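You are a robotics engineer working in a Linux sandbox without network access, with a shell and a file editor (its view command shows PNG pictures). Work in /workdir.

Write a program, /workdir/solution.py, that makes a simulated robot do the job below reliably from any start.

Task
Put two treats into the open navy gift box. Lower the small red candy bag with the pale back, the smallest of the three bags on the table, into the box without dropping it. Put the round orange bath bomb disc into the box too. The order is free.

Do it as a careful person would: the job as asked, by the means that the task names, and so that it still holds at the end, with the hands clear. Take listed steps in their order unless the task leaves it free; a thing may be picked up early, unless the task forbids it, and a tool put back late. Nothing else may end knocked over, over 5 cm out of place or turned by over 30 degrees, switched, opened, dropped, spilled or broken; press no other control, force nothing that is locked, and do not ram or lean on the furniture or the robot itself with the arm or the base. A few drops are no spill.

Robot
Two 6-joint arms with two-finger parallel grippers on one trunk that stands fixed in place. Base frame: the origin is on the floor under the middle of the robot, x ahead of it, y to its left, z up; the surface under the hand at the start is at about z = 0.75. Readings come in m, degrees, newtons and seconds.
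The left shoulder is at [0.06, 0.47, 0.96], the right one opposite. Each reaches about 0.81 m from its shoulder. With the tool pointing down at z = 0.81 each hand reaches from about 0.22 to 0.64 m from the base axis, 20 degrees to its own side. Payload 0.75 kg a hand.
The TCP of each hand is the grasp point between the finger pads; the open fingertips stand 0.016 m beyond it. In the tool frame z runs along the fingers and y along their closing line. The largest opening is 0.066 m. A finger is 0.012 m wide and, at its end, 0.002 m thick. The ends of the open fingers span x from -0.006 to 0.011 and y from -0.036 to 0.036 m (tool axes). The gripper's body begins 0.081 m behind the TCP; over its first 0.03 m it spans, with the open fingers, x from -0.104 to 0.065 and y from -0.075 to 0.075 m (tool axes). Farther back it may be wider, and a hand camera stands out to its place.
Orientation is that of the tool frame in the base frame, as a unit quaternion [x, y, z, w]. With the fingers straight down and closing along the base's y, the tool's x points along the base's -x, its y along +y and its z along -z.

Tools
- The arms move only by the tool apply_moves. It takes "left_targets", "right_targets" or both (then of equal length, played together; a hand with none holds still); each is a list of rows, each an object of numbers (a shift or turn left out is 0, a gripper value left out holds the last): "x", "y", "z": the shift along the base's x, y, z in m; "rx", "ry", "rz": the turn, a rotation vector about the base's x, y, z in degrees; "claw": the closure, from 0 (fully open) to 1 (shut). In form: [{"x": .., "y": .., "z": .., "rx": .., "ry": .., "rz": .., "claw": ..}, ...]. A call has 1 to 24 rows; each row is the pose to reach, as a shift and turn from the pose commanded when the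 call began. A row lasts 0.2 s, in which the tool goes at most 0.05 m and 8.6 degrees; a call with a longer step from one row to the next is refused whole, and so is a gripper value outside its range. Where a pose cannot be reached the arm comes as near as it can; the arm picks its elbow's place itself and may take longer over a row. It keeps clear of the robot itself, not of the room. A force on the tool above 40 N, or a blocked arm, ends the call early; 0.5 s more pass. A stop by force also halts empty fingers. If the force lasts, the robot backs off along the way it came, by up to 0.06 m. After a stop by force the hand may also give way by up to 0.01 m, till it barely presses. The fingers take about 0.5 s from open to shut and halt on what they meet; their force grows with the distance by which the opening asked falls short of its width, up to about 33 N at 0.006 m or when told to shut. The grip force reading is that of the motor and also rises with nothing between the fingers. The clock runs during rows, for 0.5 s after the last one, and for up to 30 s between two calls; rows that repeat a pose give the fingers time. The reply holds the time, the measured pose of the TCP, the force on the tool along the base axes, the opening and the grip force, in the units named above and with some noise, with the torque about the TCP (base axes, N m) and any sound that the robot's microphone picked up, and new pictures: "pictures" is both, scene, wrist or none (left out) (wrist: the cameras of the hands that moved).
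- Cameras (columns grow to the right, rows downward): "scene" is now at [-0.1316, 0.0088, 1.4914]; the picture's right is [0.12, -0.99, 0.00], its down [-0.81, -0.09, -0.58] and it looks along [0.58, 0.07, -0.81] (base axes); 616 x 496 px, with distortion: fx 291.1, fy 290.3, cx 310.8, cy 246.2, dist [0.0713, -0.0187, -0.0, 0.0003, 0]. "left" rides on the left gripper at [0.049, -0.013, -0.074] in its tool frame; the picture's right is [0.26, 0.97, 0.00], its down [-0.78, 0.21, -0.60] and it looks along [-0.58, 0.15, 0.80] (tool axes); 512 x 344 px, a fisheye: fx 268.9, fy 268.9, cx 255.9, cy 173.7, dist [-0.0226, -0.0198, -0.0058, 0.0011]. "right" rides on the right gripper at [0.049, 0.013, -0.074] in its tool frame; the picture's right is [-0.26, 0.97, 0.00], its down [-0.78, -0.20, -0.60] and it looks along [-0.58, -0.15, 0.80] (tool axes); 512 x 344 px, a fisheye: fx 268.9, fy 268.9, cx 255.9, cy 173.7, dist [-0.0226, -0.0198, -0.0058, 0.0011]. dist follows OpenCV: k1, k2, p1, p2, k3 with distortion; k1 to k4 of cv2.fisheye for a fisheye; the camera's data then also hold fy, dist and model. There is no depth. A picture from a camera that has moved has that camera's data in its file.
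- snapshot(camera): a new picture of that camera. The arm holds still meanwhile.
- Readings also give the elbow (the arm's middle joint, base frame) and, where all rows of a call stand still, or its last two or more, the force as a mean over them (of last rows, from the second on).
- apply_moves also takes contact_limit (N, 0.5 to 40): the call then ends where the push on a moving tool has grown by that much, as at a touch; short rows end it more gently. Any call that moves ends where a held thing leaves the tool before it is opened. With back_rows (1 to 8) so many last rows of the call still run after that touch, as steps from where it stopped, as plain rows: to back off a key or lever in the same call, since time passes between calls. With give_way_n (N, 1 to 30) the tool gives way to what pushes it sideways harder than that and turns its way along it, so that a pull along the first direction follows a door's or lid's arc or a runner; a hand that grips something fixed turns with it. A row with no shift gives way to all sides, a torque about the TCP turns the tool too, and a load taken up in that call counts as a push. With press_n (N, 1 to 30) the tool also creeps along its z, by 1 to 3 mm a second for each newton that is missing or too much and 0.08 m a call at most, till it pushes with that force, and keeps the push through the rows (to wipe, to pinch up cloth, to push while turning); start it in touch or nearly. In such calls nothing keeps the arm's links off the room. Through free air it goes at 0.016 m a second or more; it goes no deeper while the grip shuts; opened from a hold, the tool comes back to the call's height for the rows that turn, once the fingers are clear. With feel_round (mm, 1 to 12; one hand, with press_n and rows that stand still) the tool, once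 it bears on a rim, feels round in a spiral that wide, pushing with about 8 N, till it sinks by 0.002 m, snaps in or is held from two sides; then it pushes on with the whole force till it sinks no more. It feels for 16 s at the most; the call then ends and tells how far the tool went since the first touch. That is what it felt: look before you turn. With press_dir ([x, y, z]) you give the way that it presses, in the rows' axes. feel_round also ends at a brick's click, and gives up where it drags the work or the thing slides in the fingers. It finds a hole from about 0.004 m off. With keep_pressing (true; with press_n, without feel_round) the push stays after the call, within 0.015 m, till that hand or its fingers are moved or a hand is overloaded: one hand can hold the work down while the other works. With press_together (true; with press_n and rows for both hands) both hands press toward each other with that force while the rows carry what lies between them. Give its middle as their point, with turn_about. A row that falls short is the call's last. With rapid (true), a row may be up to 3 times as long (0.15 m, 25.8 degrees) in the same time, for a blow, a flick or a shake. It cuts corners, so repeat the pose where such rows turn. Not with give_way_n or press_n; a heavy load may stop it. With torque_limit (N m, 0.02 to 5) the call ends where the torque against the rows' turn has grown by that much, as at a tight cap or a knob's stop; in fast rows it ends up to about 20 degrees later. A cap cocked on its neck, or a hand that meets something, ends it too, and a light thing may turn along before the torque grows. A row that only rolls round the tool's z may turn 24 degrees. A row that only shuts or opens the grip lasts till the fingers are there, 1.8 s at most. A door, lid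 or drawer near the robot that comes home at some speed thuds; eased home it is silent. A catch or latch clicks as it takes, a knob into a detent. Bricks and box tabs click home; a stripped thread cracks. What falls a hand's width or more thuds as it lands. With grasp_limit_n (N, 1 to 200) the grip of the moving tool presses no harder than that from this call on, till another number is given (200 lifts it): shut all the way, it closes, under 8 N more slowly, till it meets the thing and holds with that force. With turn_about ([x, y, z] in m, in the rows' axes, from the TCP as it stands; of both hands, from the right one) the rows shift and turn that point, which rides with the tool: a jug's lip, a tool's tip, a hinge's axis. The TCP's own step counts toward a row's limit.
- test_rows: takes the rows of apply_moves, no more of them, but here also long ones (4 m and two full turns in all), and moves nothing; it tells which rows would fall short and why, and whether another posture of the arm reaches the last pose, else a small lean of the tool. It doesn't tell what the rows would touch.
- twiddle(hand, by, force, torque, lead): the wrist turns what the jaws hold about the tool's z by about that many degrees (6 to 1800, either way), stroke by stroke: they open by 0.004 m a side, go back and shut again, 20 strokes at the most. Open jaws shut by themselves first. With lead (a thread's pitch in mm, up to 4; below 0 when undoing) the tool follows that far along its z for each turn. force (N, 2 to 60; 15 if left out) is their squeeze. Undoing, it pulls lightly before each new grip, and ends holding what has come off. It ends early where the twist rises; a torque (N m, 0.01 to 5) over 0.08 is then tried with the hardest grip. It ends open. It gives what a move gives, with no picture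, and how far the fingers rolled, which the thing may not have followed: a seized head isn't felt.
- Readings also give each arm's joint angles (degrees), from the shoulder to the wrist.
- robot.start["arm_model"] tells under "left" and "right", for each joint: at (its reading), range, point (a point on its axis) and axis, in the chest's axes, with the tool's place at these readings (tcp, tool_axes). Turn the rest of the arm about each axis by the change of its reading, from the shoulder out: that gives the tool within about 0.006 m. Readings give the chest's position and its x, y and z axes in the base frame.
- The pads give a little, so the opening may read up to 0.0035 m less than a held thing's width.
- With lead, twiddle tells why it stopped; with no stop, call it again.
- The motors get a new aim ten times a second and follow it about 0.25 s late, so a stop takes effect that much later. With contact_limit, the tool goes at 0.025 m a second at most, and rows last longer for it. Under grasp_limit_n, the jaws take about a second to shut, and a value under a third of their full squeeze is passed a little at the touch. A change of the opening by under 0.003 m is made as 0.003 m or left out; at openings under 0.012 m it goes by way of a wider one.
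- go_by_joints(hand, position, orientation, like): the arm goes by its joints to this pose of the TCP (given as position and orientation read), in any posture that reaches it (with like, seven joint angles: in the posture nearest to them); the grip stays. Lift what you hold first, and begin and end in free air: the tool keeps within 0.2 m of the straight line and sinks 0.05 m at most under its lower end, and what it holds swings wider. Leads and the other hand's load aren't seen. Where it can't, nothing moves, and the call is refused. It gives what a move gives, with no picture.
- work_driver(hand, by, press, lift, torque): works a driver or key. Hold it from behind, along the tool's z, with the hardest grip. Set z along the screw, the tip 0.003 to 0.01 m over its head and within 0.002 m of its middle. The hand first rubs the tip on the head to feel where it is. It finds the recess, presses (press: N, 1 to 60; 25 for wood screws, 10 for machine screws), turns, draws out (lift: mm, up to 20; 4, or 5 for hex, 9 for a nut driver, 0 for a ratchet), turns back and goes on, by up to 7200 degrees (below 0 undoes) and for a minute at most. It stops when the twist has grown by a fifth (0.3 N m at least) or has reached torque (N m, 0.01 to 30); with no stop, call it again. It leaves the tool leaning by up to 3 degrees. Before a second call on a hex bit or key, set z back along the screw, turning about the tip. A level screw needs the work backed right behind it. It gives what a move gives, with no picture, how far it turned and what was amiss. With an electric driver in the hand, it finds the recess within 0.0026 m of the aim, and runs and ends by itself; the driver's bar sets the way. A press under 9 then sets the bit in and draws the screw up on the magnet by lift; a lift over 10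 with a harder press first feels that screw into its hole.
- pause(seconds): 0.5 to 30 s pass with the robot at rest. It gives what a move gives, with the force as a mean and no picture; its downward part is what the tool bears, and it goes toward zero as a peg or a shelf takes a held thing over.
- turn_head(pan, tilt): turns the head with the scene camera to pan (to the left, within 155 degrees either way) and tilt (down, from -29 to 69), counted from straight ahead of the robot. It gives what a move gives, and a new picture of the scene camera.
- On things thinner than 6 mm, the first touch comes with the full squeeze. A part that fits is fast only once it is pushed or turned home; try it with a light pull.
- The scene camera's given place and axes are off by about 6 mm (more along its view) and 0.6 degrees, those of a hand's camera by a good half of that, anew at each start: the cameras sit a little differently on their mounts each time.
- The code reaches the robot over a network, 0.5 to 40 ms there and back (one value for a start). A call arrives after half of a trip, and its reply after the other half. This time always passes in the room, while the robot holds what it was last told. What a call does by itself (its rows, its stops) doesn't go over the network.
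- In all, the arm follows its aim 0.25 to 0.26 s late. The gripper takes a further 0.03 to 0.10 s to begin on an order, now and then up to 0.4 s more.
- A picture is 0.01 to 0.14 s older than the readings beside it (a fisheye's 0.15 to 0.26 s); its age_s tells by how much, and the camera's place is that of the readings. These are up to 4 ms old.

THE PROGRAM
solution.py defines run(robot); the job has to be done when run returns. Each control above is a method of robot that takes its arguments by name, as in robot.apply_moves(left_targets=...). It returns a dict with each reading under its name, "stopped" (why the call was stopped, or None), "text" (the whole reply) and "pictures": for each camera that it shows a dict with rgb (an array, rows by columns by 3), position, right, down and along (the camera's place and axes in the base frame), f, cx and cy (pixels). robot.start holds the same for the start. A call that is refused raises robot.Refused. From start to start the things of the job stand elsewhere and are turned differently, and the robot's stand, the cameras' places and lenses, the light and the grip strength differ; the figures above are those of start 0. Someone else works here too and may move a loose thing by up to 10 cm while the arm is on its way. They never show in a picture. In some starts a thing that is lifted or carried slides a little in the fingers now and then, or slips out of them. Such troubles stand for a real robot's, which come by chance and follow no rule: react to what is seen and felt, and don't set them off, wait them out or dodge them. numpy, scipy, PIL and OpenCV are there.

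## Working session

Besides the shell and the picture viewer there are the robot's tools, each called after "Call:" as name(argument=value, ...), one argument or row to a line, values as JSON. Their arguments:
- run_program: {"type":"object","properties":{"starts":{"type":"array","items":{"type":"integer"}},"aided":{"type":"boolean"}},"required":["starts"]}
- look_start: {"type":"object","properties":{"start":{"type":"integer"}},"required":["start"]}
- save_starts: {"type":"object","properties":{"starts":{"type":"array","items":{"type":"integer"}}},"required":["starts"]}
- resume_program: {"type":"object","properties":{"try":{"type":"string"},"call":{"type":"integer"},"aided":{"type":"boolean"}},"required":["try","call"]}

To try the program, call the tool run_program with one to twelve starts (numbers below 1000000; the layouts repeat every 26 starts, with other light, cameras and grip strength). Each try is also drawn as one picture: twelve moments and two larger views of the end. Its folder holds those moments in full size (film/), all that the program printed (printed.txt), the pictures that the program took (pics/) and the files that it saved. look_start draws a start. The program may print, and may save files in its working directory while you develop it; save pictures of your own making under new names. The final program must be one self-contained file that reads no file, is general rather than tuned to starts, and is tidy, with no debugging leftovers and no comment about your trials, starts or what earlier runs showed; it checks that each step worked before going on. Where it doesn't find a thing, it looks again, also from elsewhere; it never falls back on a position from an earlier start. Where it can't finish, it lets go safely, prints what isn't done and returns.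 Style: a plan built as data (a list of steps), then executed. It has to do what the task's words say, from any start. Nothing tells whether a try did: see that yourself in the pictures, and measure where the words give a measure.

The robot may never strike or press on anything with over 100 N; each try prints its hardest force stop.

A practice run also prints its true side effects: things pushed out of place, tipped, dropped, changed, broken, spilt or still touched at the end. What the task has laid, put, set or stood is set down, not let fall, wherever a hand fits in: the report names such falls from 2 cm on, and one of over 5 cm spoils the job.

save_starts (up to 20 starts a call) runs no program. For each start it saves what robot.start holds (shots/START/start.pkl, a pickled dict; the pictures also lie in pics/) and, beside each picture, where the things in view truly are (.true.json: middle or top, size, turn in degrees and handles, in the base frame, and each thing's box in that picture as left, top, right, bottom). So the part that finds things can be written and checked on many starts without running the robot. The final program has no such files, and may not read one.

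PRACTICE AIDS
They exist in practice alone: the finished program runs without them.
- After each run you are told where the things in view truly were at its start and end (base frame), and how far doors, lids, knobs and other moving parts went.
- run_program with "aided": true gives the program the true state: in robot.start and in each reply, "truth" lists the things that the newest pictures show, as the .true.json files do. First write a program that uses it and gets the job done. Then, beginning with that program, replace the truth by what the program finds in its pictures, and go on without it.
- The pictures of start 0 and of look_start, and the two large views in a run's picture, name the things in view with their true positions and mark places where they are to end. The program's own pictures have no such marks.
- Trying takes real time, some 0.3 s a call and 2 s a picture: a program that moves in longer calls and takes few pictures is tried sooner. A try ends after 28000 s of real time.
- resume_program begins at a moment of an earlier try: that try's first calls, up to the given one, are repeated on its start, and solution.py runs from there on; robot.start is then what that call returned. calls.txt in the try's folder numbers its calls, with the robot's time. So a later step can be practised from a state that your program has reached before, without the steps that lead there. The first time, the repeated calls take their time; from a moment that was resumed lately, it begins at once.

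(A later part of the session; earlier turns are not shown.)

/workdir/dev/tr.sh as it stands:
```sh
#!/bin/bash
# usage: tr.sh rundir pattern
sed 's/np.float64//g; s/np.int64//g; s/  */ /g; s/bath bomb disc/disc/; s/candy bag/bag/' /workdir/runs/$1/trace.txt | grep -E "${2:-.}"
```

Call:
run_program(
  starts=[79,80,81,82,83,84,85,86,87,89],
  aided=true,
)

```text
start 79: the program ran to its end; ended at 296 s after 140 calls; force stops 0; side effects: sweet bag was dropped, not set down; picture: runs/018_start79/film.png
truly, at the start (base frame, m): candy bag middle [0.405, 0.277, 0.835], turned -15.0 degrees; navy gift box middle [0.389, -0.016, 0.816], turned 102.0 degrees; bath bomb disc middle [0.329, -0.201, 0.773], turned -133.0 degrees; bath bomb box flap middle [0.472, 0.122, 0.803], turned to 0.0 degrees (shut 0.0, open 150.0); black bath bomb box middle [0.497, -0.002, 0.804], turned 101.0 degrees; ink pad lid middle [0.312, -0.46, 0.753], turned to 180.0 degrees (shut 0.0, open 180.0); ink pad middle [0.384, -0.46, 0.757], turned 90.0 degrees
truly, at the end (base frame, m): candy bag middle [0.413, 0.366, 0.77], turned -1.0 degrees; navy gift box middle [0.389, -0.016, 0.816], turned 102.0 degrees; bath bomb disc middle [0.422, -0.035, 0.777], turned 102.0 degrees; boo stamp middle [0.335, -0.56, 0.786], turned 100.0 degrees; treat tub middle [0.375, 0.605, 0.785], turned 90.0 degrees; ink pad lid middle [0.312, -0.46, 0.753], turned to 180.0 degrees (shut 0.0, open 180.0); ink pad middle [0.384, -0.46, 0.757], turned 90.0 degrees; pumpkin lamp middle [0.375, -0.7, 0.824], turned 90.0 degrees; pouch of crispy chocolates middle [0.55, 0.465, 0.845], turned 78.0 degrees; candy jar lid middle [0.55, 0.65, 0.862], turned 90.0 degrees; wooden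 gift tag middle [0.445, -0.565, 0.752], turned 84.0 degrees; candy corn plush toy middle [0.695, -0.54, 0.843]; candy jar middle [0.55, 0.65, 0.807], turned 90.0 degrees
truly, parts that move: bath bomb box flap turns from 0 (shut) to 150 (open) degrees: 0 at the start, 0 to 0 on the way, 0 at the end; ink pad lid turns from 0 (shut) to 180 (open) degrees: 180 at the start, 180 to 180 on the way, 180 at the end
Setback: the candy bag slipped out of the fingers
Setback: the candy bag is not where it was seen
Setback: the candy bag is not where it was seen
Setback: the candy bag is not where it was seen
The bath bomb disc is in the box.
NOT DONE: the candy bag is not in the box.

start 80: the program ran to its end; ended at 168 s after 108 calls; force stops 0; side effects: none; picture: runs/018_start80/film.png
truly, at the start (base frame, m): candy bag middle [0.355, 0.274, 0.835], turned -98.0 degrees; navy gift box middle [0.438, 0.034, 0.816], turned 102.0 degrees; bath bomb disc middle [0.34, -0.264, 0.773], turned 95.0 degrees; bath bomb box flap middle [0.52, 0.172, 0.803], turned to 0.0 degrees (shut 0.0, open 150.0); black bath bomb box middle [0.545, 0.048, 0.804], turned 101.0 degrees
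truly, at the end (base frame, m): candy bag middle [0.469, 0.041, 0.839], turned -80.0 degrees; navy gift box middle [0.439, 0.035, 0.816], turned 102.0 degrees; bath bomb disc middle [0.432, -0.028, 0.779], turned -77.0 degrees; boo stamp middle [0.385, -0.51, 0.786], turned 100.0 degrees; pumpkin lamp middle [0.425, -0.65, 0.824], turned 90.0 degrees; ink pad lid middle [0.362, -0.41, 0.753], turned to 180.0 degrees (shut 0.0, open 180.0); treat tub middle [0.425, 0.655, 0.785], turned 90.0 degrees; ink pad middle [0.434, -0.41, 0.757], turned 90.0 degrees; wooden gift tag middle [0.495, -0.515, 0.752], turned 84.0 degrees; pouch of crispy chocolates middle [0.6, 0.515, 0.845], turned 78.0 degrees; candy jar lid middle [0.6, 0.7, 0.862], turned 90.0 degrees
truly, parts that move: bath bomb box flap turns from 0 (shut) to 150 (open) degrees: 0 at the start, 0 to 0 on the way, 0 at the end; ink pad lid turns from 0 (shut) to 180 (open) degrees: 180 at the start, 180 to 180 on the way, 180 at the end
Setback: the bath bomb disc slipped out of the fingers
The bath bomb disc is in the box.
The candy bag is in the box.

start 81: the program ran to its end; ended at 253 s after 137 calls; force stops 1, the hardest at 40 N; side effects: none; picture: runs/018_start81/film.png
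truly, at the start (base frame, m): candy bag middle [0.315, 0.177, 0.835], turned -130.0 degrees; navy gift box middle [0.464, 0.026, 0.816], turned 102.0 degrees; bath bomb disc middle [0.484, -0.218, 0.773], turned -98.0 degrees; bath bomb box flap middle [0.577, 0.147, 0.803], turned to 0.0 degrees (shut 0.0, open 150.0); black bath bomb box middle [0.602, 0.023, 0.804], turned 101.0 degrees
truly, at the end (base frame, m): candy bag middle [0.435, 0.02, 0.839], turned -73.0 degrees; navy gift box middle [0.469, 0.026, 0.816], turned 101.0 degrees; treat tub middle [0.375, 0.555, 0.785], turned 90.0 degrees; boo stamp middle [0.335, -0.61, 0.786], turned 100.0 degrees; ink pad lid middle [0.312, -0.51, 0.753], turned to 180.0 degrees (shut 0.0, open 180.0); candy jar lid middle [0.55, 0.6, 0.862], turned 90.0 degrees; ink pad middle [0.384, -0.51, 0.757], turned 90.0 degrees; pouch of crispy chocolates middle [0.55, 0.415, 0.845], turned 78.0 degrees; pumpkin lamp middle [0.375, -0.75, 0.824], turned 90.0 degrees; wooden gift tag middle [0.445, -0.615, 0.752], turned 84.0 degrees; candy jar middle [0.55, 0.6, 0.807], turned 90.0 degrees; kitchen scale middle [0.415, 0.725, 0.759], turned 90.0 degrees; candy corn plush toy middle [0.695, -0.589, 0.843]
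truly, parts that move: bath bomb box flap turns from 0 (shut) to 150 (open) degrees: 0 at the start, 0 to 0 on the way, 0 at the end; ink pad lid turns from 0 (shut) to 180 (open) degrees: 180 at the start, 180 to 180 on the way, 180 at the end; pumpkin lamp button slides from 0 (shut) to 2 (open) mm: -0 at the start, -0 to -0 on the way, -0 at the end
Setback: the bath bomb disc slipped out of the fingers
Setback: the bath bomb disc is not where it was seen
Setback: the bath bomb disc is not where it was seen
The bath bomb disc is in the box.
The candy bag is in the box.

start 82: the program ran to its end; ended at 221 s after 128 calls; force stops 0; side effects: none; picture: runs/018_start82/film.png
truly, at the start (base frame, m): candy bag middle [0.332, 0.296, 0.835], turned 49.0 degrees; navy gift box middle [0.464, 0.084, 0.816], turned 102.0 degrees; bath bomb disc middle [0.448, -0.139, 0.773], turned -157.0 degrees; bath bomb box flap middle [0.577, 0.206, 0.803], turned to 0.0 degrees (shut 0.0, open 150.0); pouch of crispy chocolates middle [0.55, 0.465, 0.845], turned 78.0 degrees; black bath bomb box middle [0.602, 0.082, 0.804], turned 101.0 degrees; pouch of peanut butter cups middle [0.695, 0.375, 0.847], turned 68.0 degrees
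truly, at the end (base frame, m): candy bag middle [0.498, 0.096, 0.839], turned -81.0 degrees; navy gift box middle [0.463, 0.085, 0.816], turned 102.0 degrees; boo stamp middle [0.335, -0.56, 0.786], turned 100.0 degrees; ink pad lid middle [0.312, -0.46, 0.753], turned to 180.0 degrees (shut 0.0, open 180.0); treat tub middle [0.375, 0.605, 0.785], turned 90.0 degrees; ink pad middle [0.384, -0.46, 0.757], turned 90.0 degrees; pumpkin lamp middle [0.375, -0.7, 0.824], turned 90.0 degrees; pouch of crispy chocolates middle [0.55, 0.465, 0.845], turned 78.0 degrees; candy jar lid middle [0.55, 0.65, 0.862], turned 90.0 degrees; wooden gift tag middle [0.445, -0.565, 0.752], turned 84.0 degrees; candy corn plush toy middle [0.695, -0.54, 0.843]; candy jar middle [0.55, 0.65, 0.807], turned 90.0 degrees
truly, parts that move: bath bomb box flap turns from 0 (shut) to 150 (open) degrees: 0 at the start, 0 to 0 on the way, 0 at the end; ink pad lid turns from 0 (shut) to 180 (open) degrees: 180 at the start, 180 to 180 on the way, 180 at the end
Setback: the candy bag slipped out of the fingers
The bath bomb disc is in the box.
The candy bag is in the box.

start 83: the program ran to its end; ended at 236 s after 129 calls; force stops 0; side effects: none; picture: runs/018_start83/film.png
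truly, at the start (base frame, m): candy bag middle [0.513, 0.367, 0.835], turned 21.0 degrees; navy gift box middle [0.494, 0.085, 0.816], turned 102.0 degrees; bath bomb disc middle [0.495, -0.178, 0.773], turned -89.0 degrees; treat tub middle [0.375, 0.655, 0.785], turned 90.0 degrees; candy jar lid middle [0.55, 0.7, 0.862], turned 90.0 degrees; kitchen scale middle [0.415, 0.825, 0.759], turned 90.0 degrees; candy jar middle [0.55, 0.7, 0.807], turned 90.0 degrees; kitchen scale tare button middle [0.501, 0.88, 0.769], slid to -0.0 (shut 0.0, open 0.002); black bath bomb box middle [0.602, 0.099, 0.804], turned 101.0 degrees
truly, at the end (base frame, m): candy bag middle [0.472, 0.084, 0.839], turned -76.0 degrees; navy gift box middle [0.495, 0.084, 0.816], turned 102.0 degrees; boo stamp middle [0.335, -0.51, 0.786], turned 100.0 degrees; pumpkin lamp middle [0.375, -0.65, 0.824], turned 90.0 degrees; ink pad lid middle [0.312, -0.41, 0.753], turned to 180.0 degrees (shut 0.0, open 180.0); treat tub middle [0.375, 0.655, 0.785], turned 90.0 degrees; ink pad middle [0.384, -0.41, 0.757], turned 90.0 degrees; pouch of crispy chocolates middle [0.55, 0.515, 0.845], turned 78.0 degrees; wooden gift tag middle [0.445, -0.515, 0.752], turned 84.0 degrees; candy jar lid middle [0.55, 0.7, 0.862], turned 90.0 degrees; candy corn plush toy middle [0.695, -0.49, 0.843]
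truly, parts that move: kitchen scale tare button slides from 0 (shut) to 2 (open) mm: -0 at the start, -0 to -0 on the way, -0 at the end; ink pad lid turns from 0 (shut) to 180 (open) degrees: 180 at the start, 180 to 180 on the way, 180 at the end; bath bomb box flap turns from 0 (shut) to 150 (open) degrees: 0 at the start, 0 to 0 on the way, 0 at the end
Setback: the bath bomb disc slipped out of the fingers
The bath bomb disc is in the box.
The candy bag is in the box.

start 84: the program ran to its end; ended at 164 s after 99 calls; force stops 0; side effects: none; picture: runs/018_start84/film.png
truly, at the start (base frame, m): candy bag middle [0.356, 0.423, 0.835], turned -112.0 degrees; navy gift box middle [0.464, 0.192, 0.816], turned 102.0 degrees; bath bomb disc middle [0.524, -0.055, 0.773], turned 14.0 degrees; pouch of crispy chocolates middle [0.55, 0.515, 0.845], turned 78.0 degrees; bath bomb box flap middle [0.577, 0.314, 0.803], turned to 0.0 degrees (shut 0.0, open 150.0); black bath bomb box middle [0.602, 0.19, 0.804], turned 101.0 degrees; pouch of peanut butter cups middle [0.695, 0.425, 0.847], turned 68.0 degrees; treat tub middle [0.375, 0.655, 0.785], turned 90.0 degrees; candy jar lid middle [0.55, 0.7, 0.862], turned 90.0 degrees; tumbler lid middle [0.715, 0.615, 0.92], turned 100.0 degrees
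truly, at the end (base frame, m): candy bag middle [0.495, 0.202, 0.839], turned 103.0 degrees; navy gift box middle [0.463, 0.193, 0.816], turned 102.0 degrees; boo stamp middle [0.335, -0.51, 0.786], turned 100.0 degrees; pumpkin lamp middle [0.375, -0.65, 0.824], turned 90.0 degrees; ink pad lid middle [0.312, -0.41, 0.753], turned to 180.0 degrees (shut 0.0, open 180.0); ink pad middle [0.384, -0.41, 0.757], turned 90.0 degrees; treat tub middle [0.375, 0.655, 0.785], turned 90.0 degrees; pouch of crispy chocolates middle [0.55, 0.515, 0.845], turned 78.0 degrees; wooden gift tag middle [0.445, -0.515, 0.752], turned 84.0 degrees; candy jar lid middle [0.55, 0.7, 0.862], turned 90.0 degrees; candy corn plush toy middle [0.695, -0.49, 0.843]
truly, parts that move: bath bomb box flap turns from 0 (shut) to 150 (open) degrees: 0 at the start, 0 to 0 on the way, 0 at the end; ink pad lid turns from 0 (shut) to 180 (open) degrees: 180 at the start, 180 to 180 on the way, 180 at the end
Setback: the candy bag slipped out of the fingers
The bath bomb disc is in the box.
The candy bag is in the box.

start 85: the program ran to its end; ended at 812 s after 352 calls; force stops 1, the hardest at 40 N; side effects: bath bomb on the floor; basket was pushed out of place; picture: runs/018_start85/film.png
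truly, at the start (base frame, m): candy bag middle [0.495, 0.263, 0.835], turned -136.0 degrees; navy gift box middle [0.494, -0.061, 0.816], turned 102.0 degrees; bath bomb disc middle [0.381, -0.207, 0.773], turned -108.0 degrees; candy jar lid middle [0.55, 0.65, 0.862], turned 90.0 degrees; treat tub middle [0.375, 0.605, 0.785], turned 90.0 degrees; kitchen scale middle [0.415, 0.775, 0.759], turned 90.0 degrees; candy jar middle [0.55, 0.65, 0.807], turned 90.0 degrees; kitchen scale tare button middle [0.501, 0.83, 0.769], slid to -0.0 (shut 0.0, open 0.002); pouch of crispy chocolates middle [0.55, 0.465, 0.845], turned 78.0 degrees; wrapped peanut butter cup middle [0.635, 0.785, 0.762], turned 170.0 degrees; wrapped peanut butter cup middle [0.647, 0.75, 0.762], turned -150.0 degrees; tumbler lid middle [0.715, 0.565, 0.92], turned 100.0 degrees; black bath bomb box middle [0.602, -0.047, 0.804], turned 101.0 degrees; candy bowl middle [0.67, 0.775, 0.781], turned 90.0 degrees
truly, at the end (base frame, m): candy bag middle [0.431, 0.357, 0.77], turned -177.0 degrees; navy gift box middle [0.494, -0.061, 0.816], turned 102.0 degrees; boo stamp middle [0.335, -0.56, 0.786], turned 100.0 degrees; ink pad lid middle [0.312, -0.46, 0.753], turned to 180.0 degrees (shut 0.0, open 180.0); treat tub middle [0.375, 0.605, 0.785], turned 90.0 degrees; ink pad middle [0.384, -0.46, 0.757], turned 90.0 degrees; pumpkin lamp middle [0.375, -0.7, 0.824], turned 90.0 degrees; pouch of crispy chocolates middle [0.55, 0.465, 0.845], turned 78.0 degrees; candy jar lid middle [0.55, 0.65, 0.862], turned 90.0 degrees; wooden gift tag middle [0.445, -0.565, 0.752], turned 84.0 degrees; candy corn plush toy middle [0.718, -0.495, 0.843]; candy jar middle [0.55, 0.65, 0.807],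 turned 90.0 degrees
truly, parts that move: kitchen scale tare button slides from 0 (shut) to 2 (open) mm: -0 at the start, -0 to -0 on the way, -0 at the end; ink pad lid turns from 0 (shut) to 180 (open) degrees: 180 at the start, 180 to 180 on the way, 180 at the end; bath bomb box flap turns from 0 (shut) to 150 (open) degrees: 0 at the start, 0 to 0 on the way, 0 at the end
Setback: the bath bomb disc slipped out of the fingers
Setback: the fingers missed the bath bomb disc
Setback: the fingers missed the bath bomb disc
Setback: the left arm was stopped in row 5 (left hand): the held thing left the tool; the commanded pose is now the measured one
Setback: the right arm was stopped in row 4 (right hand): the force on the tool passed its limit at 40 N (the readings are from after the stop); the commanded pose is now the measured one
Setback: the bath bomb disc is not where it was seen
Setback: the candy bag is not where it was seen
Setback: the fingers missed the candy bag
Setback: the candy bag is not where it was seen
NOT DONE: the bath bomb disc is not in the box.
NOT DONE: the candy bag is not in the box.

start 86: the program ran to its end; ended at 188 s after 108 calls; force stops 0; side effects: none; picture: runs/018_start86/film.png
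truly, at the start (base frame, m): candy bag middle [0.344, 0.231, 0.835], turned 98.0 degrees; navy gift box middle [0.423, -0.016, 0.816], turned 102.0 degrees; bath bomb disc middle [0.343, -0.213, 0.773], turned -79.0 degrees; bath bomb box flap middle [0.506, 0.122, 0.803], turned to 0.0 degrees (shut 0.0, open 150.0); black bath bomb box middle [0.531, -0.002, 0.804], turned 101.0 degrees; ink pad lid middle [0.312, -0.46, 0.753], turned to 180.0 degrees (shut 0.0, open 180.0); ink pad middle [0.384, -0.46, 0.757], turned 90.0 degrees; pouch of crispy chocolates middle [0.55, 0.465, 0.845], turned 78.0 degrees
truly, at the end (base frame, m): candy bag middle [0.478, -0.014, 0.839], turned 98.0 degrees; navy gift box middle [0.423, -0.016, 0.816], turned 102.0 degrees; bath bomb disc middle [0.394, -0.048, 0.777], turned 13.0 degrees; boo stamp middle [0.335, -0.56, 0.786], turned 100.0 degrees; treat tub middle [0.375, 0.605, 0.785], turned 90.0 degrees; ink pad lid middle [0.312, -0.46, 0.753], turned to 180.0 degrees (shut 0.0, open 180.0); ink pad middle [0.384, -0.46, 0.757], turned 90.0 degrees; pumpkin lamp middle [0.375, -0.7, 0.824], turned 90.0 degrees; pouch of crispy chocolates middle [0.55, 0.465, 0.845], turned 78.0 degrees; candy jar lid middle [0.55, 0.65, 0.862], turned 90.0 degrees; wooden gift tag middle [0.445, -0.565, 0.752], turned 84.0 degrees; candy corn plush toy middle [0.695, -0.54, 0.843]; candy jar middle [0.55, 0.65, 0.807], turned 90.0 degrees
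truly, parts that move: bath bomb box flap turns from 0 (shut) to 150 (open) degrees: 0 at the start, 0 to 0 on the way, 0 at the end; ink pad lid turns from 0 (shut) to 180 (open) degrees: 180 at the start, 180 to 180 on the way, 180 at the end
The bath bomb disc is in the box.
NOT DONE: the candy bag is not in the box.

start 87: the program ran to its end; ended at 189 s after 109 calls; force stops 0; side effects: none; picture: runs/018_start87/film.png
truly, at the start (base frame, m): candy bag middle [0.359, 0.191, 0.835], turned 111.0 degrees; navy gift box middle [0.522, -0.066, 0.816], turned 102.0 degrees; bath bomb disc middle [0.302, -0.251, 0.773], turned 143.0 degrees; black bath bomb box middle [0.63, -0.052, 0.804], turned 101.0 degrees; ink pad middle [0.384, -0.51, 0.757], turned 90.0 degrees; ink pad lid middle [0.312, -0.51, 0.753], turned to 180.0 degrees (shut 0.0, open 180.0)
truly, at the end (base frame, m): candy bag middle [0.567, -0.065, 0.839], turned 103.0 degrees; navy gift box middle [0.521, -0.066, 0.816], turned 103.0 degrees; treat tub middle [0.375, 0.555, 0.785], turned 90.0 degrees; boo stamp middle [0.335, -0.61, 0.786], turned 100.0 degrees; ink pad lid middle [0.312, -0.51, 0.753], turned to 180.0 degrees (shut 0.0, open 180.0); ink pad middle [0.384, -0.51, 0.757], turned 90.0 degrees; candy jar lid middle [0.55, 0.6, 0.862], turned 90.0 degrees; pouch of crispy chocolates middle [0.55, 0.415, 0.845], turned 78.0 degrees; pumpkin lamp middle [0.375, -0.75, 0.824], turned 90.0 degrees; wooden gift tag middle [0.445, -0.615, 0.752], turned 84.0 degrees; candy jar middle [0.55, 0.6, 0.807], turned 90.0 degrees; kitchen scale middle [0.415, 0.725, 0.759], turned 90.0 degrees; candy corn plush toy middle [0.695, -0.59, 0.843]
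truly, parts that move: ink pad lid turns from 0 (shut) to 180 (open) degrees: 180 at the start, 180 to 180 on the way, 180 at the end; bath bomb box flap turns from 0 (shut) to 150 (open) degrees: 0 at the start, 0 to 0 on the way, 0 at the end
Setback: the bath bomb disc slipped out of the fingers
The bath bomb disc is in the box.
The candy bag is in the box.

start 89: the program ran to its end; ended at 398 s after 196 calls; force stops 0; side effects: sweet bag was dropped, not set down; picture: runs/018_start89/film.png
truly, at the start (base frame, m): candy bag middle [0.467, 0.234, 0.835], turned -2.0 degrees; navy gift box middle [0.464, 0.1, 0.816], turned 102.0 degrees; bath bomb disc middle [0.532, -0.126, 0.773], turned -153.0 degrees; black bath bomb box middle [0.602, 0.097, 0.804], turned 101.0 degrees
truly, at the end (base frame, m): candy bag middle [0.478, 0.326, 0.77], turned -12.0 degrees; navy gift box middle [0.457, 0.109, 0.816], turned 100.0 degrees; bath bomb disc middle [0.487, 0.094, 0.777], turned -78.0 degrees; boo stamp middle [0.335, -0.56, 0.786], turned 100.0 degrees; treat tub middle [0.375, 0.605, 0.785], turned 90.0 degrees; ink pad lid middle [0.312, -0.46, 0.753], turned to 180.0 degrees (shut 0.0, open 180.0); ink pad middle [0.384, -0.46, 0.757], turned 90.0 degrees; pumpkin lamp middle [0.375, -0.7, 0.824], turned 90.0 degrees; pouch of crispy chocolates middle [0.552, 0.479, 0.845], turned 78.0 degrees; candy jar lid middle [0.55, 0.65, 0.862], turned 90.0 degrees; wooden gift tag middle [0.445, -0.565, 0.752], turned 84.0 degrees; candy corn plush toy middle [0.695, -0.54, 0.843]; candy jar middle [0.55, 0.65, 0.807], turned 90.0 degrees
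truly, parts that move: ink pad lid turns from 0 (shut) to 180 (open) degrees: 180 at the start, 180 to 180 on the way, 180 at the end; bath bomb box flap turns from 0 (shut) to 150 (open) degrees: 0 at the start, 0 to 0 on the way, 0 at the end
Setback: the candy bag slipped out of the fingers
Setback: the candy bag is not where it was seen
Setback: the candy bag is not where it was seen
Setback: the candy bag is not where it was seen
The bath bomb disc is in the box.
NOT DONE: the candy bag is not in the box.
```

```bash
cd /workdir; dev/tr.sh 018_start85 | grep -v advance | cut -c1-170
```

```text
 11.0 #4 candidates gift 0.0 0.84 483 -68 ; -0.17 527 -75
 11.0 #4 candidates candy 0.135 1.11 483 253 ; 0.96 496 260
 11.0 #4 candidates bath 0.0225 1.23 370 -209 ; 1.23 370 -209
 11.0 #4 candidates bath 0.008 1.10 382 -215 ; 1.07 378 -213
 11.0 #4 survey gift at 483 -68 816 err -11 -7 0 yaw -1 tilt 0/0 | candy at 483 253 835 err -12 -10 0 yaw -5 tilt 0/0 | bath at 370 -209 772 err -11 -2 -1 yaw -3 tilt 0/0
 11.0 #4 best_route bath right direct True cost 6 lean -5 tip 0 open 0.066 g 8 way right 6
 26.0 #7 adjust bath c 0.55 d 9 6 -3 at 380 -203 770 err -1 4 -3 yaw 5 tilt 0/0 warm 0.41
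 27.4 #9 adjust bath c 0.71 d 2 2 -5 at 382 -201 768 err 1 6 -5 yaw 6 tilt 0/0 warm 0.68
 27.4 #9 approach r 380 -209 831 F -11 -8 2 w 0.066
 33.2 #14 grip r 380 -202 792 F -3 -4 4 w 0.0151 | held at 380 -201 772 err -1 6 -2 yaw 6 tilt 0/2 foot 0.75
 34.5 #15 lift r 382 -202 829 F 1 2 -9 w 0.0151 | held at 383 -201 810 err 0 5 -1 yaw 6 tilt 0/2 foot 0.787
 34.5 #15 renew_way cost 7 90 -4 -4 / 25 25 5 / 7 0
 37.7 #17 TROUBLE-INJECT ('half', 'bath')
 40.7 #19 TROUBLE the disc slipped out of the fingers
 44.4 #22 recover empty
 49.8 #24 candidates candy 0.135 1.11 482 252 ; 0.95 496 260
 63.3 #29 adjust gift c 0.48 d 11 15 0 at 494 -53 815 err 0 8 -1 yaw 3 tilt 0/0
 63.3 #29 disc_in_box none
 63.3 #29 candidates bath 0.0225 0.65 575 -384 ; 0.65 575 -384
 63.3 #29 candidates bath 0.008 0.54 588 -397 ; 0.53 588 -397
 70.8 #32 candidates bath 0.0225 0.65 575 -372 ; 0.61 582 -370
 70.8 #32 candidates bath 0.008 0.50 586 -385 ; 0.50 586 -384
 70.8 #32 candidates bath 0.0225 0.56 564 -452 ; 0.51 585 -397
 70.8 #32 candidates bath 0.008 0.47 579 -462 ; 0.40 597 -413
 91.5 #40 candidates bath 0.0225 0.81 435 207 ; 0.81 435 207
 91.5 #40 candidates bath 0.008 0.56 447 215 ; 0.50 442 207
 91.5 #40 survey gift at 483 -68 816 err -11 -7 0 yaw -1 tilt 0/0 | candy at 482 252 835 err -13 -11 0 yaw -5 tilt 0/0 | bath at 435 207 772 err 568 767 764 yaw -9 tilt 0
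 91.5 #40 best_route bath left direct False cost 136 lean -40.0 tip -8 open 0.066 g 107 way right 5
110.2 #43 adjust bath c 0.42 d 13 51 0 at 448 258 772 err 581 818 764 yaw 9 tilt 0/90 warm 0.85
111.8 #45 adjust bath c 0.47 d 12 6 0 at 460 264 773 err 593 824 765 yaw 11 tilt 0/90 warm 0.87
112.8 #47 adjust bath c 0.47 d 6 -2 -2 at 466 262 771 err 599 822 763 yaw 11 tilt 0/90 warm 0.88
112.8 #47 approach l 420 262 818 F -9 8 5 w 0.066
118.8 #52 TROUBLE the fingers missed the disc
125.8 #59 recover empty
133.5 #62 candidates candy 0.135 1.08 487 258 ; 0.91 464 248
146.8 #67 adjust gift c 0.49 d 12 14 0 at 495 -53 815 err 1 8 -1 yaw 3 tilt 0/0
146.8 #67 disc_in_box none
146.8 #67 candidates bath 0.0225 0.62 578 -385 ; 0.62 577 -385
146.8 #67 candidates bath 0.008 0.52 588 -399 ; 0.47 568 -448
154.2 #70 candidates bath 0.0225 0.59 575 -371 ; 0.57 554 -430
154.2 #70 candidates bath 0.008 0.46 584 -385 ; 0.46 584 -386
154.2 #70 candidates bath 0.0225 0.61 562 -447 ; 0.51 585 -397
154.2 #70 candidates bath 0.008 0.49 580 -459 ; 0.41 597 -411
175.0 #78 candidates bath 0.0225 0.78 435 227 ; 0.71 436 217
175.0 #78 candidates bath 0.008 0.50 450 223 ; 0.49 501 268
175.0 #78 survey gift at 483 -68 816 err -11 -7 0 yaw -1 tilt 0/0 | candy at 487 258 835 err -13 -11 0 yaw -6 tilt 0/0 | bath at 435 227 772 err 568 787 764 yaw 49 tilt 0
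175.0 #78 best_route bath left direct False cost 47 lean -45.0 tip 0 open 0.066 g 17 way right 5
193.2 #81 adjust bath c 0.60 d -5 14 -1 at 430 241 772 err 563 801 764 yaw 54 tilt 0/90 warm 0.81
194.5 #83 adjust bath c 0.56 d 9 5 -1 at 439 246 771 err 572 806 763 yaw 57 tilt 0/90 warm 0.81
195.5 #85 adjust bath c 0.55 d 3 3 -4 at 442 249 769 err 575 809 761 yaw 59 tilt 0/90 warm 0.83
195.5 #85 approach l 414 210 814 F -10 14 4 w 0.066
201.8 #90 TROUBLE the fingers missed the disc
208.6 #97 recover empty
216.8 #100 candidates candy 0.135 1.09 488 259 ; 0.90 464 249
230.3 #105 adjust gift c 0.49 d 9 14 0 at 493 -53 815 err -1 8 -1 yaw 3 tilt 0/0
230.3 #105 disc_in_box none
230.3 #105 candidates bath 0.0225 0.65 577 -382 ; 0.65 577 -382
230.3 #105 candidates bath 0.008 0.52 588 -397 ; 0.52 588 -397
237.9 #108 candidates bath 0.0225 0.63 575 -371 ; 0.59 582 -370
237.9 #108 candidates bath 0.008 0.49 584 -385 ; 0.46 578 -387
237.9 #108 candidates bath 0.0225 0.57 565 -452 ; 0.54 585 -396
237.9 #108 candidates bath 0.008 0.48 581 -462 ; 0.44 597 -412
258.5 #116 candidates bath 0.0225 0.78 435 227 ; 0.73 439 215
258.5 #116 candidates bath 0.008 0.56 450 223 ; 0.48 491 266
258.5 #116 survey gift at 483 -68 816 err -11 -7 0 yaw -1 tilt 0/0 | candy at 488 259 835 err -12 -10 0 yaw -6 tilt 0/0 | bath at 435 227 772 err 568 787 764 yaw 56 tilt 
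258.5 #116 best_route bath left direct True cost 50 lean 40 tip -8 open 0.066 g 35 way left 50
270.7 #119 adjust bath c 0.56 d 12 22 0 at 446 249 773 err 579 809 765 yaw 58 tilt 0/90 warm 0.85
272.2 #121 adjust bath c 0.47 d 12 9 1 at 459 258 774 err 592 818 766 yaw 49 tilt 0/90 warm 0.89
273.4 #123 adjust bath c 0.44 d 3 2 0 at 462 259 773 err 595 819 765 yaw 44 tilt 0/90 warm 0.89
273.4 #123 approach l 438 224 817 F 12 -16 -7 w 0.066
279.1 #128 grip l 451 248 789 F -5 5 5 w 0.0218 | held at 461 260 773 err 594 820 765 yaw 43 tilt 8/90 foot 0.0
280.5 #129 lift l 445 237 817 F -2 5 -11 w 0.019 | held at 455 250 800 err 588 810 792 yaw 44 tilt 8/90 foot 0.0
280.5 #129 renew_way cost 27 1 -2 -24 / 25 21 15 / 7 0
283.3 #131 STOP clock: 283.3
left_position: [0.447, 0.2344, 0.9194]
left_orientation: [0.88, 0.324, 0.291, -0.187]
left_contact_force: [2.2, -2.7, 1.4]
left_ft_torque: [0.35, 0.06, 0.17]
left_grip_width: 0.0
left_grasp_force: 25.9
left_joint angles: [47.7, 26.8, 0.0, 88.8, -40.8, 77.3, -77.9]
left_elbow: [0.1869, 0.3311, 1.2011]
right_position: [0.2784, -0.4989, 1.0998]
right_orientation: [0.004, 1.0, 0.004, -0.001]
right_contact_force: [1.6, 0.1, 3.1]
right_ft_torque: [0.02, 0.27, -0.01]
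right_grip_width: 0.06
283.3 #131 TROUBLE the left arm was stopped in row 5 (left hand): the held thing left the tool; the commanded pose is now the measured one
287.0 #134 recover empty
294.5 #137 candidates candy 0.135 0.51 331 -655 ; 0.48 645 534
300.7 #140 candidates candy 0.135 0.52 332 -653 ; 0.39 581 448
300.7 #140 candidates candy 0.135 0.52 644 530 ; 0.43 330 356
319.8 #148 candidates candy 0.135 0.54 372 371 ; 0.39 564 496
319.8 #148 candidates candy 0.135 0.35 595 471 ; 0.31 414 318
319.8 #148 candidates candy 0.135 0.57 373 301 ; 0.48 587 454
339.2 #156 candidates candy 0.135 0.47 392 -410 ; 0.35 656 -309
339.2 #156 candidates candy 0.135 0.45 415 -367 ; 0.20 616 -312
339.2 #156 candidates candy 0.135 0.26 390 -317 ; 0.15 370 324
353.2 #161 adjust gift c 0.49 d 10 15 0 at 493 -52 815 err -1 9 -1 yaw 2 tilt 0/0
353.2 #161 disc_in_box none
353.2 #161 candidates bath 0.0225 0.64 577 -382 ; 0.62 555 -440
353.2 #161 candidates bath 0.008 0.52 588 -396 ; 0.51 588 -396
361.1 #164 candidates bath 0.0225 0.60 553 -429 ; 0.60 575 -372
361.1 #164 candidates bath 0.008 0.47 582 -387 ; 0.47 584 -386
361.1 #164 candidates bath 0.0225 0.57 560 -446 ; 0.54 584 -397
361.1 #164 candidates bath 0.008 0.47 577 -458 ; 0.43 598 -411
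382.6 #172 candidates bath 0.0225 0.41 347 268 ; 0.32 331 392
382.6 #172 candidates bath 0.008 0.20 362 267 ; 0.20 362 267
382.6 #172 candidates bath 0.0225 0.58 655 -247 ; 0.47 667 -258
382.6 #172 candidates bath 0.008 0.57 796 -494 ; 0.48 786 -493
382.6 #172 candidates bath 0.0225 0.60 421 280 ; 0.59 361 281
382.6 #172 candidates bath 0.008 0.54 364 295 ; 0.47 428 293
404.9 #180 candidates bath 0.0225 0.83 744 -325 ; 0.69 730 -325
404.9 #180 candidates bath 0.008 0.45 602 -357 ; 0.40 593 -413
404.9 #180 survey gift at 483 -68 816 err -11 -7 0 yaw -1 tilt 0/0 | candy at 373 301 835 err -58 -56 65 yaw -6 tilt 0/90 | bath at 744 -325 772 err 877 235 764 yaw 12 ti
404.9 #180 best_route bath right direct True cost 62 lean -35 tip 0 open 0.066 g 59 way right 62
415.2 #183 adjust bath c 0.45 d 22 -4 -6 at 765 -329 767 err 898 231 759 yaw 1 tilt 0/90 warm 0.54
416.8 #184 STOP clock: 416.8
left_position: [0.278, 0.5025, 1.1025]
left_orientation: [-0.002, 1.0, -0.004, 0.0]
left_contact_force: [-0.4, -1.8, -2.4]
left_ft_torque: [0.11, -0.25, 0.04]
left_grip_width: 0.066
left_grasp_force: 0.0
left_joint angles: [-8.9, -25.6, 0.0, 106.7, 0.4, 98.9, -8.7]
left_elbow: [-0.015, 0.4578, 1.2562]
right_position: [0.7185, -0.3273, 0.8949]
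right_orientation: [-0.049, 0.936, 0.036, 0.346]
right_contact_force: [23.3, 6.5, 3.8]
right_ft_torque: [-0.07, 0.65, -0.09]
right_grip_width:
416.8 #184 TROUBLE the right arm was stopped in row 4 (right hand): the force on the tool passed its limit at 40 N (the readings are from after the stop); the commanded p
418.3 #185 recover empty
425.1 #188 candidates candy 0.135 0.51 331 -655 ; 0.49 646 534
431.3 #191 candidates candy 0.135 0.51 332 -654 ; 0.42 661 -324
431.3 #191 candidates candy 0.135 0.53 644 530 ; 0.41 330 356
450.7 #199 candidates candy 0.135 0.54 375 370 ; 0.40 566 496
450.7 #199 candidates candy 0.135 0.36 417 297 ; 0.32 594 469
450.7 #199 candidates candy 0.135 0.56 371 300 ; 0.46 587 459
470.2 #207 candidates candy 0.135 0.45 392 -409 ; 0.35 393 -428
470.2 #207 candidates candy 0.135 0.45 413 -386 ; 0.05 616 292
470.2 #207 candidates candy 0.135 0.25 391 -318 ; 0.15 371 324
484.3 #212 adjust gift c 0.49 d 10 14 0 at 493 -53 815 err -1 8 -1 yaw 3 tilt 0/0
484.3 #212 disc_in_box none
484.3 #212 candidates bath 0.0225 0.68 607 -354 ; 0.64 614 -353
484.3 #212 candidates bath 0.008 0.56 618 -368 ; 0.54 618 -368
484.3 #212 survey gift at 483 -68 816 err -11 -7 0 yaw -1 tilt 0/0 | candy at 371 300 835 err -60 -57 65 yaw -7 tilt 0/90 | bath at 607 -354 772 err 740 206 764 yaw 3 til
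484.3 #212 best_route bath right direct True cost 55 lean 0 tip 0 open 0.066 g 55 way right 55
496.2 #215 adjust bath c 0.57 d 9 41 -4 at 617 -313 769 err 750 247 761 yaw 0 tilt 0/90 warm 0.68
497.7 #217 adjust bath c 0.09 d -7 1 -1 at 610 -313 772 err 743 247 764 yaw -7 tilt 0/90 warm 0.07
497.7 #217 TROUBLE the disc is not where it was seen
499.5 #218 recover empty
506.6 #221 candidates candy 0.135 0.52 331 -654 ; 0.47 645 534
512.7 #224 candidates candy 0.135 0.52 333 -654 ; 0.39 582 449
512.7 #224 candidates candy 0.135 0.51 647 531 ; 0.41 331 356
531.9 #232 candidates candy 0.135 0.54 374 369 ; 0.41 567 492
531.9 #232 candidates candy 0.135 0.35 415 302 ; 0.33 590 459
531.9 #232 candidates candy 0.135 0.56 372 300 ; 0.48 590 459
551.3 #240 candidates candy 0.135 0.46 392 -410 ; 0.36 400 -584
551.3 #240 candidates candy 0.135 0.46 414 -368 ; 0.29 650 -482
551.3 #240 candidates candy 0.135 0.27 369 343 ; 0.26 386 -317
565.4 #245 adjust gift c 0.49 d 9 15 -1 at 492 -52 815 err -2 9 -1 yaw 3 tilt 0/0
565.4 #245 disc_in_box none
565.4 #245 survey gift at 483 -68 816 err -11 -7 0 yaw -1 tilt 0/0 | candy at 372 300 835 err -59 -57 65 yaw -6 tilt 0/90
565.4 #245 best_route candy left direct True cost 15 lean -50 tip 0 open 0.066 g 23 way left 15
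570.9 #247 adjust candy c 0.40 d 36 54 4 at 409 354 839 err -22 -3 69 yaw -2 tilt 0/90 warm 0.31
574.9 #249 adjust candy c 0.04 d 0 3 -1 at 409 357 834 err -22 0 64 yaw 1 tilt 0/90 warm 0.00
574.9 #249 TROUBLE the bag is not where it was seen
576.6 #250 recover empty
583.1 #253 candidates candy 0.135 0.51 330 -654 ; 0.48 644 533
589.1 #256 candidates candy 0.135 0.56 332 -654 ; 0.39 582 449
589.1 #256 candidates candy 0.135 0.53 645 530 ; 0.41 331 356
608.6 #264 candidates candy 0.135 0.53 372 370 ; 0.38 562 496
608.6 #264 candidates candy 0.135 0.36 416 307 ; 0.33 590 460
608.6 #264 candidates candy 0.135 0.56 372 300 ; 0.49 590 459
628.0 #272 candidates candy 0.135 0.45 392 -410 ; 0.36 399 -584
628.0 #272 candidates candy 0.135 0.46 412 -368 ; 0.28 649 -483
628.0 #272 candidates candy 0.135 0.25 386 -318 ; 0.17 370 324
641.9 #277 adjust gift c 0.48 d 9 15 -1 at 492 -53 815 err -2 8 -1 yaw 3 tilt 0/0
641.9 #277 disc_in_box none
641.9 #277 survey gift at 483 -68 816 err -11 -7 0 yaw -1 tilt 0/0 | candy at 372 300 835 err -59 -57 65 yaw -7 tilt 0/90
641.9 #277 best_route candy left direct False cost 39 lean 0.0 tip 0 open 0.066 g 3 way right 10
649.6 #279 adjust candy c 0.43 d 35 56 4 at 407 356 839 err -24 -1 69 yaw -2 tilt 0/90 warm 0.29
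651.6 #281 adjust candy c 0.32 d 2 23 3 at 409 380 838 err -22 23 68 yaw 1 tilt 0/90 warm 0.29
652.8 #283 adjust candy c 0.30 d 3 11 0 at 412 391 835 err -19 34 65 yaw 1 tilt 0/90 warm 0.32
652.8 #283 approach l 410 379 956 F 16 -5 1 w 0.066
659.0 #288 TROUBLE the fingers missed the bag
666.0 #295 recover empty
669.8 #297 candidates candy 0.135 0.47 331 -655 ; 0.47 645 534
676.1 #300 candidates candy 0.135 0.52 335 -657 ; 0.38 582 449
676.1 #300 candidates candy 0.135 0.52 643 528 ; 0.42 329 356
695.6 #308 candidates candy 0.135 0.54 373 371 ; 0.41 566 493
695.6 #308 candidates candy 0.135 0.36 417 297 ; 0.34 598 474
695.6 #308 candidates candy 0.135 0.56 371 299 ; 0.47 588 459
715.0 #316 candidates candy 0.135 0.46 391 -410 ; 0.34 399 -585
715.0 #316 candidates candy 0.135 0.46 413 -367 ; 0.26 648 -482
715.0 #316 candidates candy 0.135 0.27 369 342 ; 0.26 391 -319
729.1 #321 adjust gift c 0.47 d 9 15 -1 at 493 -53 815 err -1 8 -1 yaw 3 tilt 0/0
729.1 #321 disc_in_box none
729.1 #321 survey gift at 483 -68 816 err -11 -7 0 yaw -1 tilt 0/0 | candy at 371 299 835 err -60 -58 65 yaw -7 tilt 0/90
729.1 #321 best_route candy left direct False cost 45 lean 0.0 tip 0 open 0.066 g 9 way right 10
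741.7 #324 adjust candy c 0.14 d -12 -9 0 at 359 290 835 err -72 -67 65 yaw -3 tilt 0/90 warm 0.03
741.7 #324 TROUBLE the bag is not where it was seen
743.5 #325 recover empty
752.0 #328 candidates candy 0.135 0.51 331 -654 ; 0.47 644 534
758.3 #331 candidates candy 0.135 0.53 332 -654 ; 0.39 583 449
758.3 #331 candidates candy 0.135 0.52 645 530 ; 0.42 331 356
777.7 #339 candidates candy 0.135 0.53 374 370 ; 0.42 567 493
777.7 #339 candidates candy 0.135 0.36 414 302 ; 0.33 595 473
777.7 #339 candidates candy 0.135 0.57 373 300 ; 0.49 589 459
797.4 #347 candidates candy 0.135 0.46 391 -410 ; 0.32 399 -587
797.4 #347 candidates candy 0.135 0.46 414 -367 ; 0.28 650 -483
797.4 #347 candidates candy 0.135 0.25 386 -318 ; 0.16 371 324
811.8 #352 adjust gift c 0.47 d 10 15 -1 at 493 -53 815 err -1 8 -1 yaw 3 tilt 0/0
811.8 #352 disc_in_box none
811.8 #352 survey gift at 483 -68 816 err -11 -7 0 yaw -1 tilt 0/0
```

```bash
cd /workdir; dev/tr.sh 018_start86 | grep -v advance | cut -c1-170 | tail -14; echo; dev/tr.sh 018_start81 | grep -v advance | cut -c1-170 | sed -n '10,45p'
```

```text
114.6 #72 descend h 16 plan 0 touch -18 20 l 471 -12 922 F 5 -3 12 w 0.0086 | held at 435 -20 859 err -40 -5 20 yaw 3 tilt 7/2 foot 0.753
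130.6 #84 bag_in_box False 0.18 of 0.28
143.3 #89 adjust gift c 0.62 d -3 5 1 at 404 -17 817 err -19 -1 1 yaw 2 tilt 0/0
143.3 #89 bag_in_box False 0.11 of 0.14
143.3 #89 candidates candy 0.135 0.47 316 -643 ; 0.45 633 528
149.5 #92 candidates candy 0.135 0.49 317 -642 ; 0.34 636 -338
149.5 #92 candidates candy 0.135 0.51 635 524 ; 0.36 292 -381
168.5 #100 candidates candy 0.135 0.39 573 474 ; 0.32 590 503
168.5 #100 candidates candy 0.135 0.29 617 481 ; 0.29 576 444
168.5 #100 candidates candy 0.135 0.43 588 441 ; 0.30 594 452
187.8 #108 candidates candy 0.135 0.45 368 -404 ; 0.34 636 -314
187.8 #108 candidates candy 0.135 0.22 621 -324 ; 0.19 691 -396
187.8 #108 candidates candy 0.135 0.27 364 -319 ; 0.07 540 -528
187.8 #108 survey gift at 407 -22 816 err -16 -6 0 yaw 0 tilt 0/0 | bath at 380 -45 772 err -14 3 -5 yaw 4 tilt 0/0

 35.0 #15 grip r 485 -222 789 F -4 -2 4 w 0.0151 | held at 485 -221 773 err -1 -3 0 yaw -5 tilt 0/0 foot 0.75
 36.4 #16 lift r 489 -221 823 F 0 1 -9 w 0.0151 | held at 490 -219 806 err 0 -2 -2 yaw -5 tilt 1/0 foot 0.784
 36.4 #16 renew_way cost 20 178 -1 -5 / -32 22 11 / 7 0
 38.7 #18 TROUBLE-INJECT ('half', 'bath')
 41.8 #20 TROUBLE the disc slipped out of the fingers
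 45.4 #23 recover empty
 52.5 #26 candidates candy 0.135 1.21 333 171 ; 0.66 352 188
 66.3 #31 adjust gift c 0.66 d -26 -3 1 at 450 20 817 err -14 -6 1 yaw -1 tilt 0/0
 66.3 #31 disc_in_box none
 66.3 #31 candidates bath 0.0225 1.18 523 -220 ; 1.16 526 -220
 66.3 #31 candidates bath 0.008 1.16 538 -224 ; 1.16 538 -224
 66.3 #31 survey gift at 475 23 816 err 11 -3 0 yaw 2 tilt 0/0 | candy at 333 171 835 err 18 -6 0 yaw -2 tilt 0/0 | bath at 523 -220 772 err 2 0 14 yaw -10 tilt 0/90
 66.3 #31 best_route bath right direct True cost 15 lean 0 tip 0 open 0.066 g 7 way right 15
 79.3 #34 adjust bath c 0.34 d -10 4 -5 at 513 -215 767 err -8 5 9 yaw 2 tilt 0/90 warm 0.76
 80.7 #36 adjust bath c 0.24 d 8 -3 -1 at 521 -219 771 err 0 1 13 yaw 5 tilt 0/90 warm 0.74
 80.7 #36 TROUBLE the disc is not where it was seen
 82.5 #37 recover empty
 89.4 #40 candidates candy 0.135 1.21 333 171 ; 0.65 352 188
103.1 #45 adjust gift c 0.65 d -26 -3 1 at 449 20 817 err -15 -6 1 yaw -1 tilt 0/0
103.1 #45 disc_in_box none
103.1 #45 candidates bath 0.0225 1.18 523 -220 ; 1.16 526 -220
103.1 #45 candidates bath 0.008 1.16 538 -224 ; 1.16 538 -224
103.1 #45 survey gift at 475 23 816 err 11 -3 0 yaw 2 tilt 0/0 | candy at 333 171 835 err 18 -6 0 yaw -2 tilt 0/0 | bath at 523 -220 772 err 2 0 14 yaw -10 tilt 0/90
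103.1 #45 best_route bath right direct True cost 19 lean 30 tip 0 open 0.066 g 9 way right 19
115.3 #48 adjust bath c 0.26 d 9 -8 0 at 533 -227 773 err 12 -7 15 yaw -17 tilt 0/90 warm 0.66
115.3 #48 TROUBLE the disc is not where it was seen
117.0 #49 recover empty
124.1 #52 candidates candy 0.135 1.21 333 171 ; 0.65 352 188
137.9 #57 adjust gift c 0.67 d -27 -3 2 at 448 20 817 err -16 -6 1 yaw -1 tilt 0/0
137.9 #57 disc_in_box none
137.9 #57 candidates bath 0.0225 1.18 523 -220 ; 1.16 526 -220
137.9 #57 candidates bath 0.008 1.17 538 -225 ; 1.17 538 -224
137.9 #57 survey gift at 475 23 816 err 11 -3 0 yaw 2 tilt 0/0 | candy at 333 171 835 err 18 -6 0 yaw -2 tilt 0/0 | bath at 538 -225 758 err 17 -5 0 yaw -29 tilt 0/90
137.9 #57 best_route bath right direct True cost 26 lean 0 tip 0 open 0.066 g 5 way right 26
151.4 #60 adjust bath c 0.82 d -20 2 -11 at 517 -223 747 err -4 -3 -11 yaw -27 tilt 0/90 warm 0.87
152.8 #62 adjust bath c 0.82 d -2 -2 -14 at 516 -225 744 err -5 -5 -14 yaw -24 tilt 0/90 warm 0.89
```

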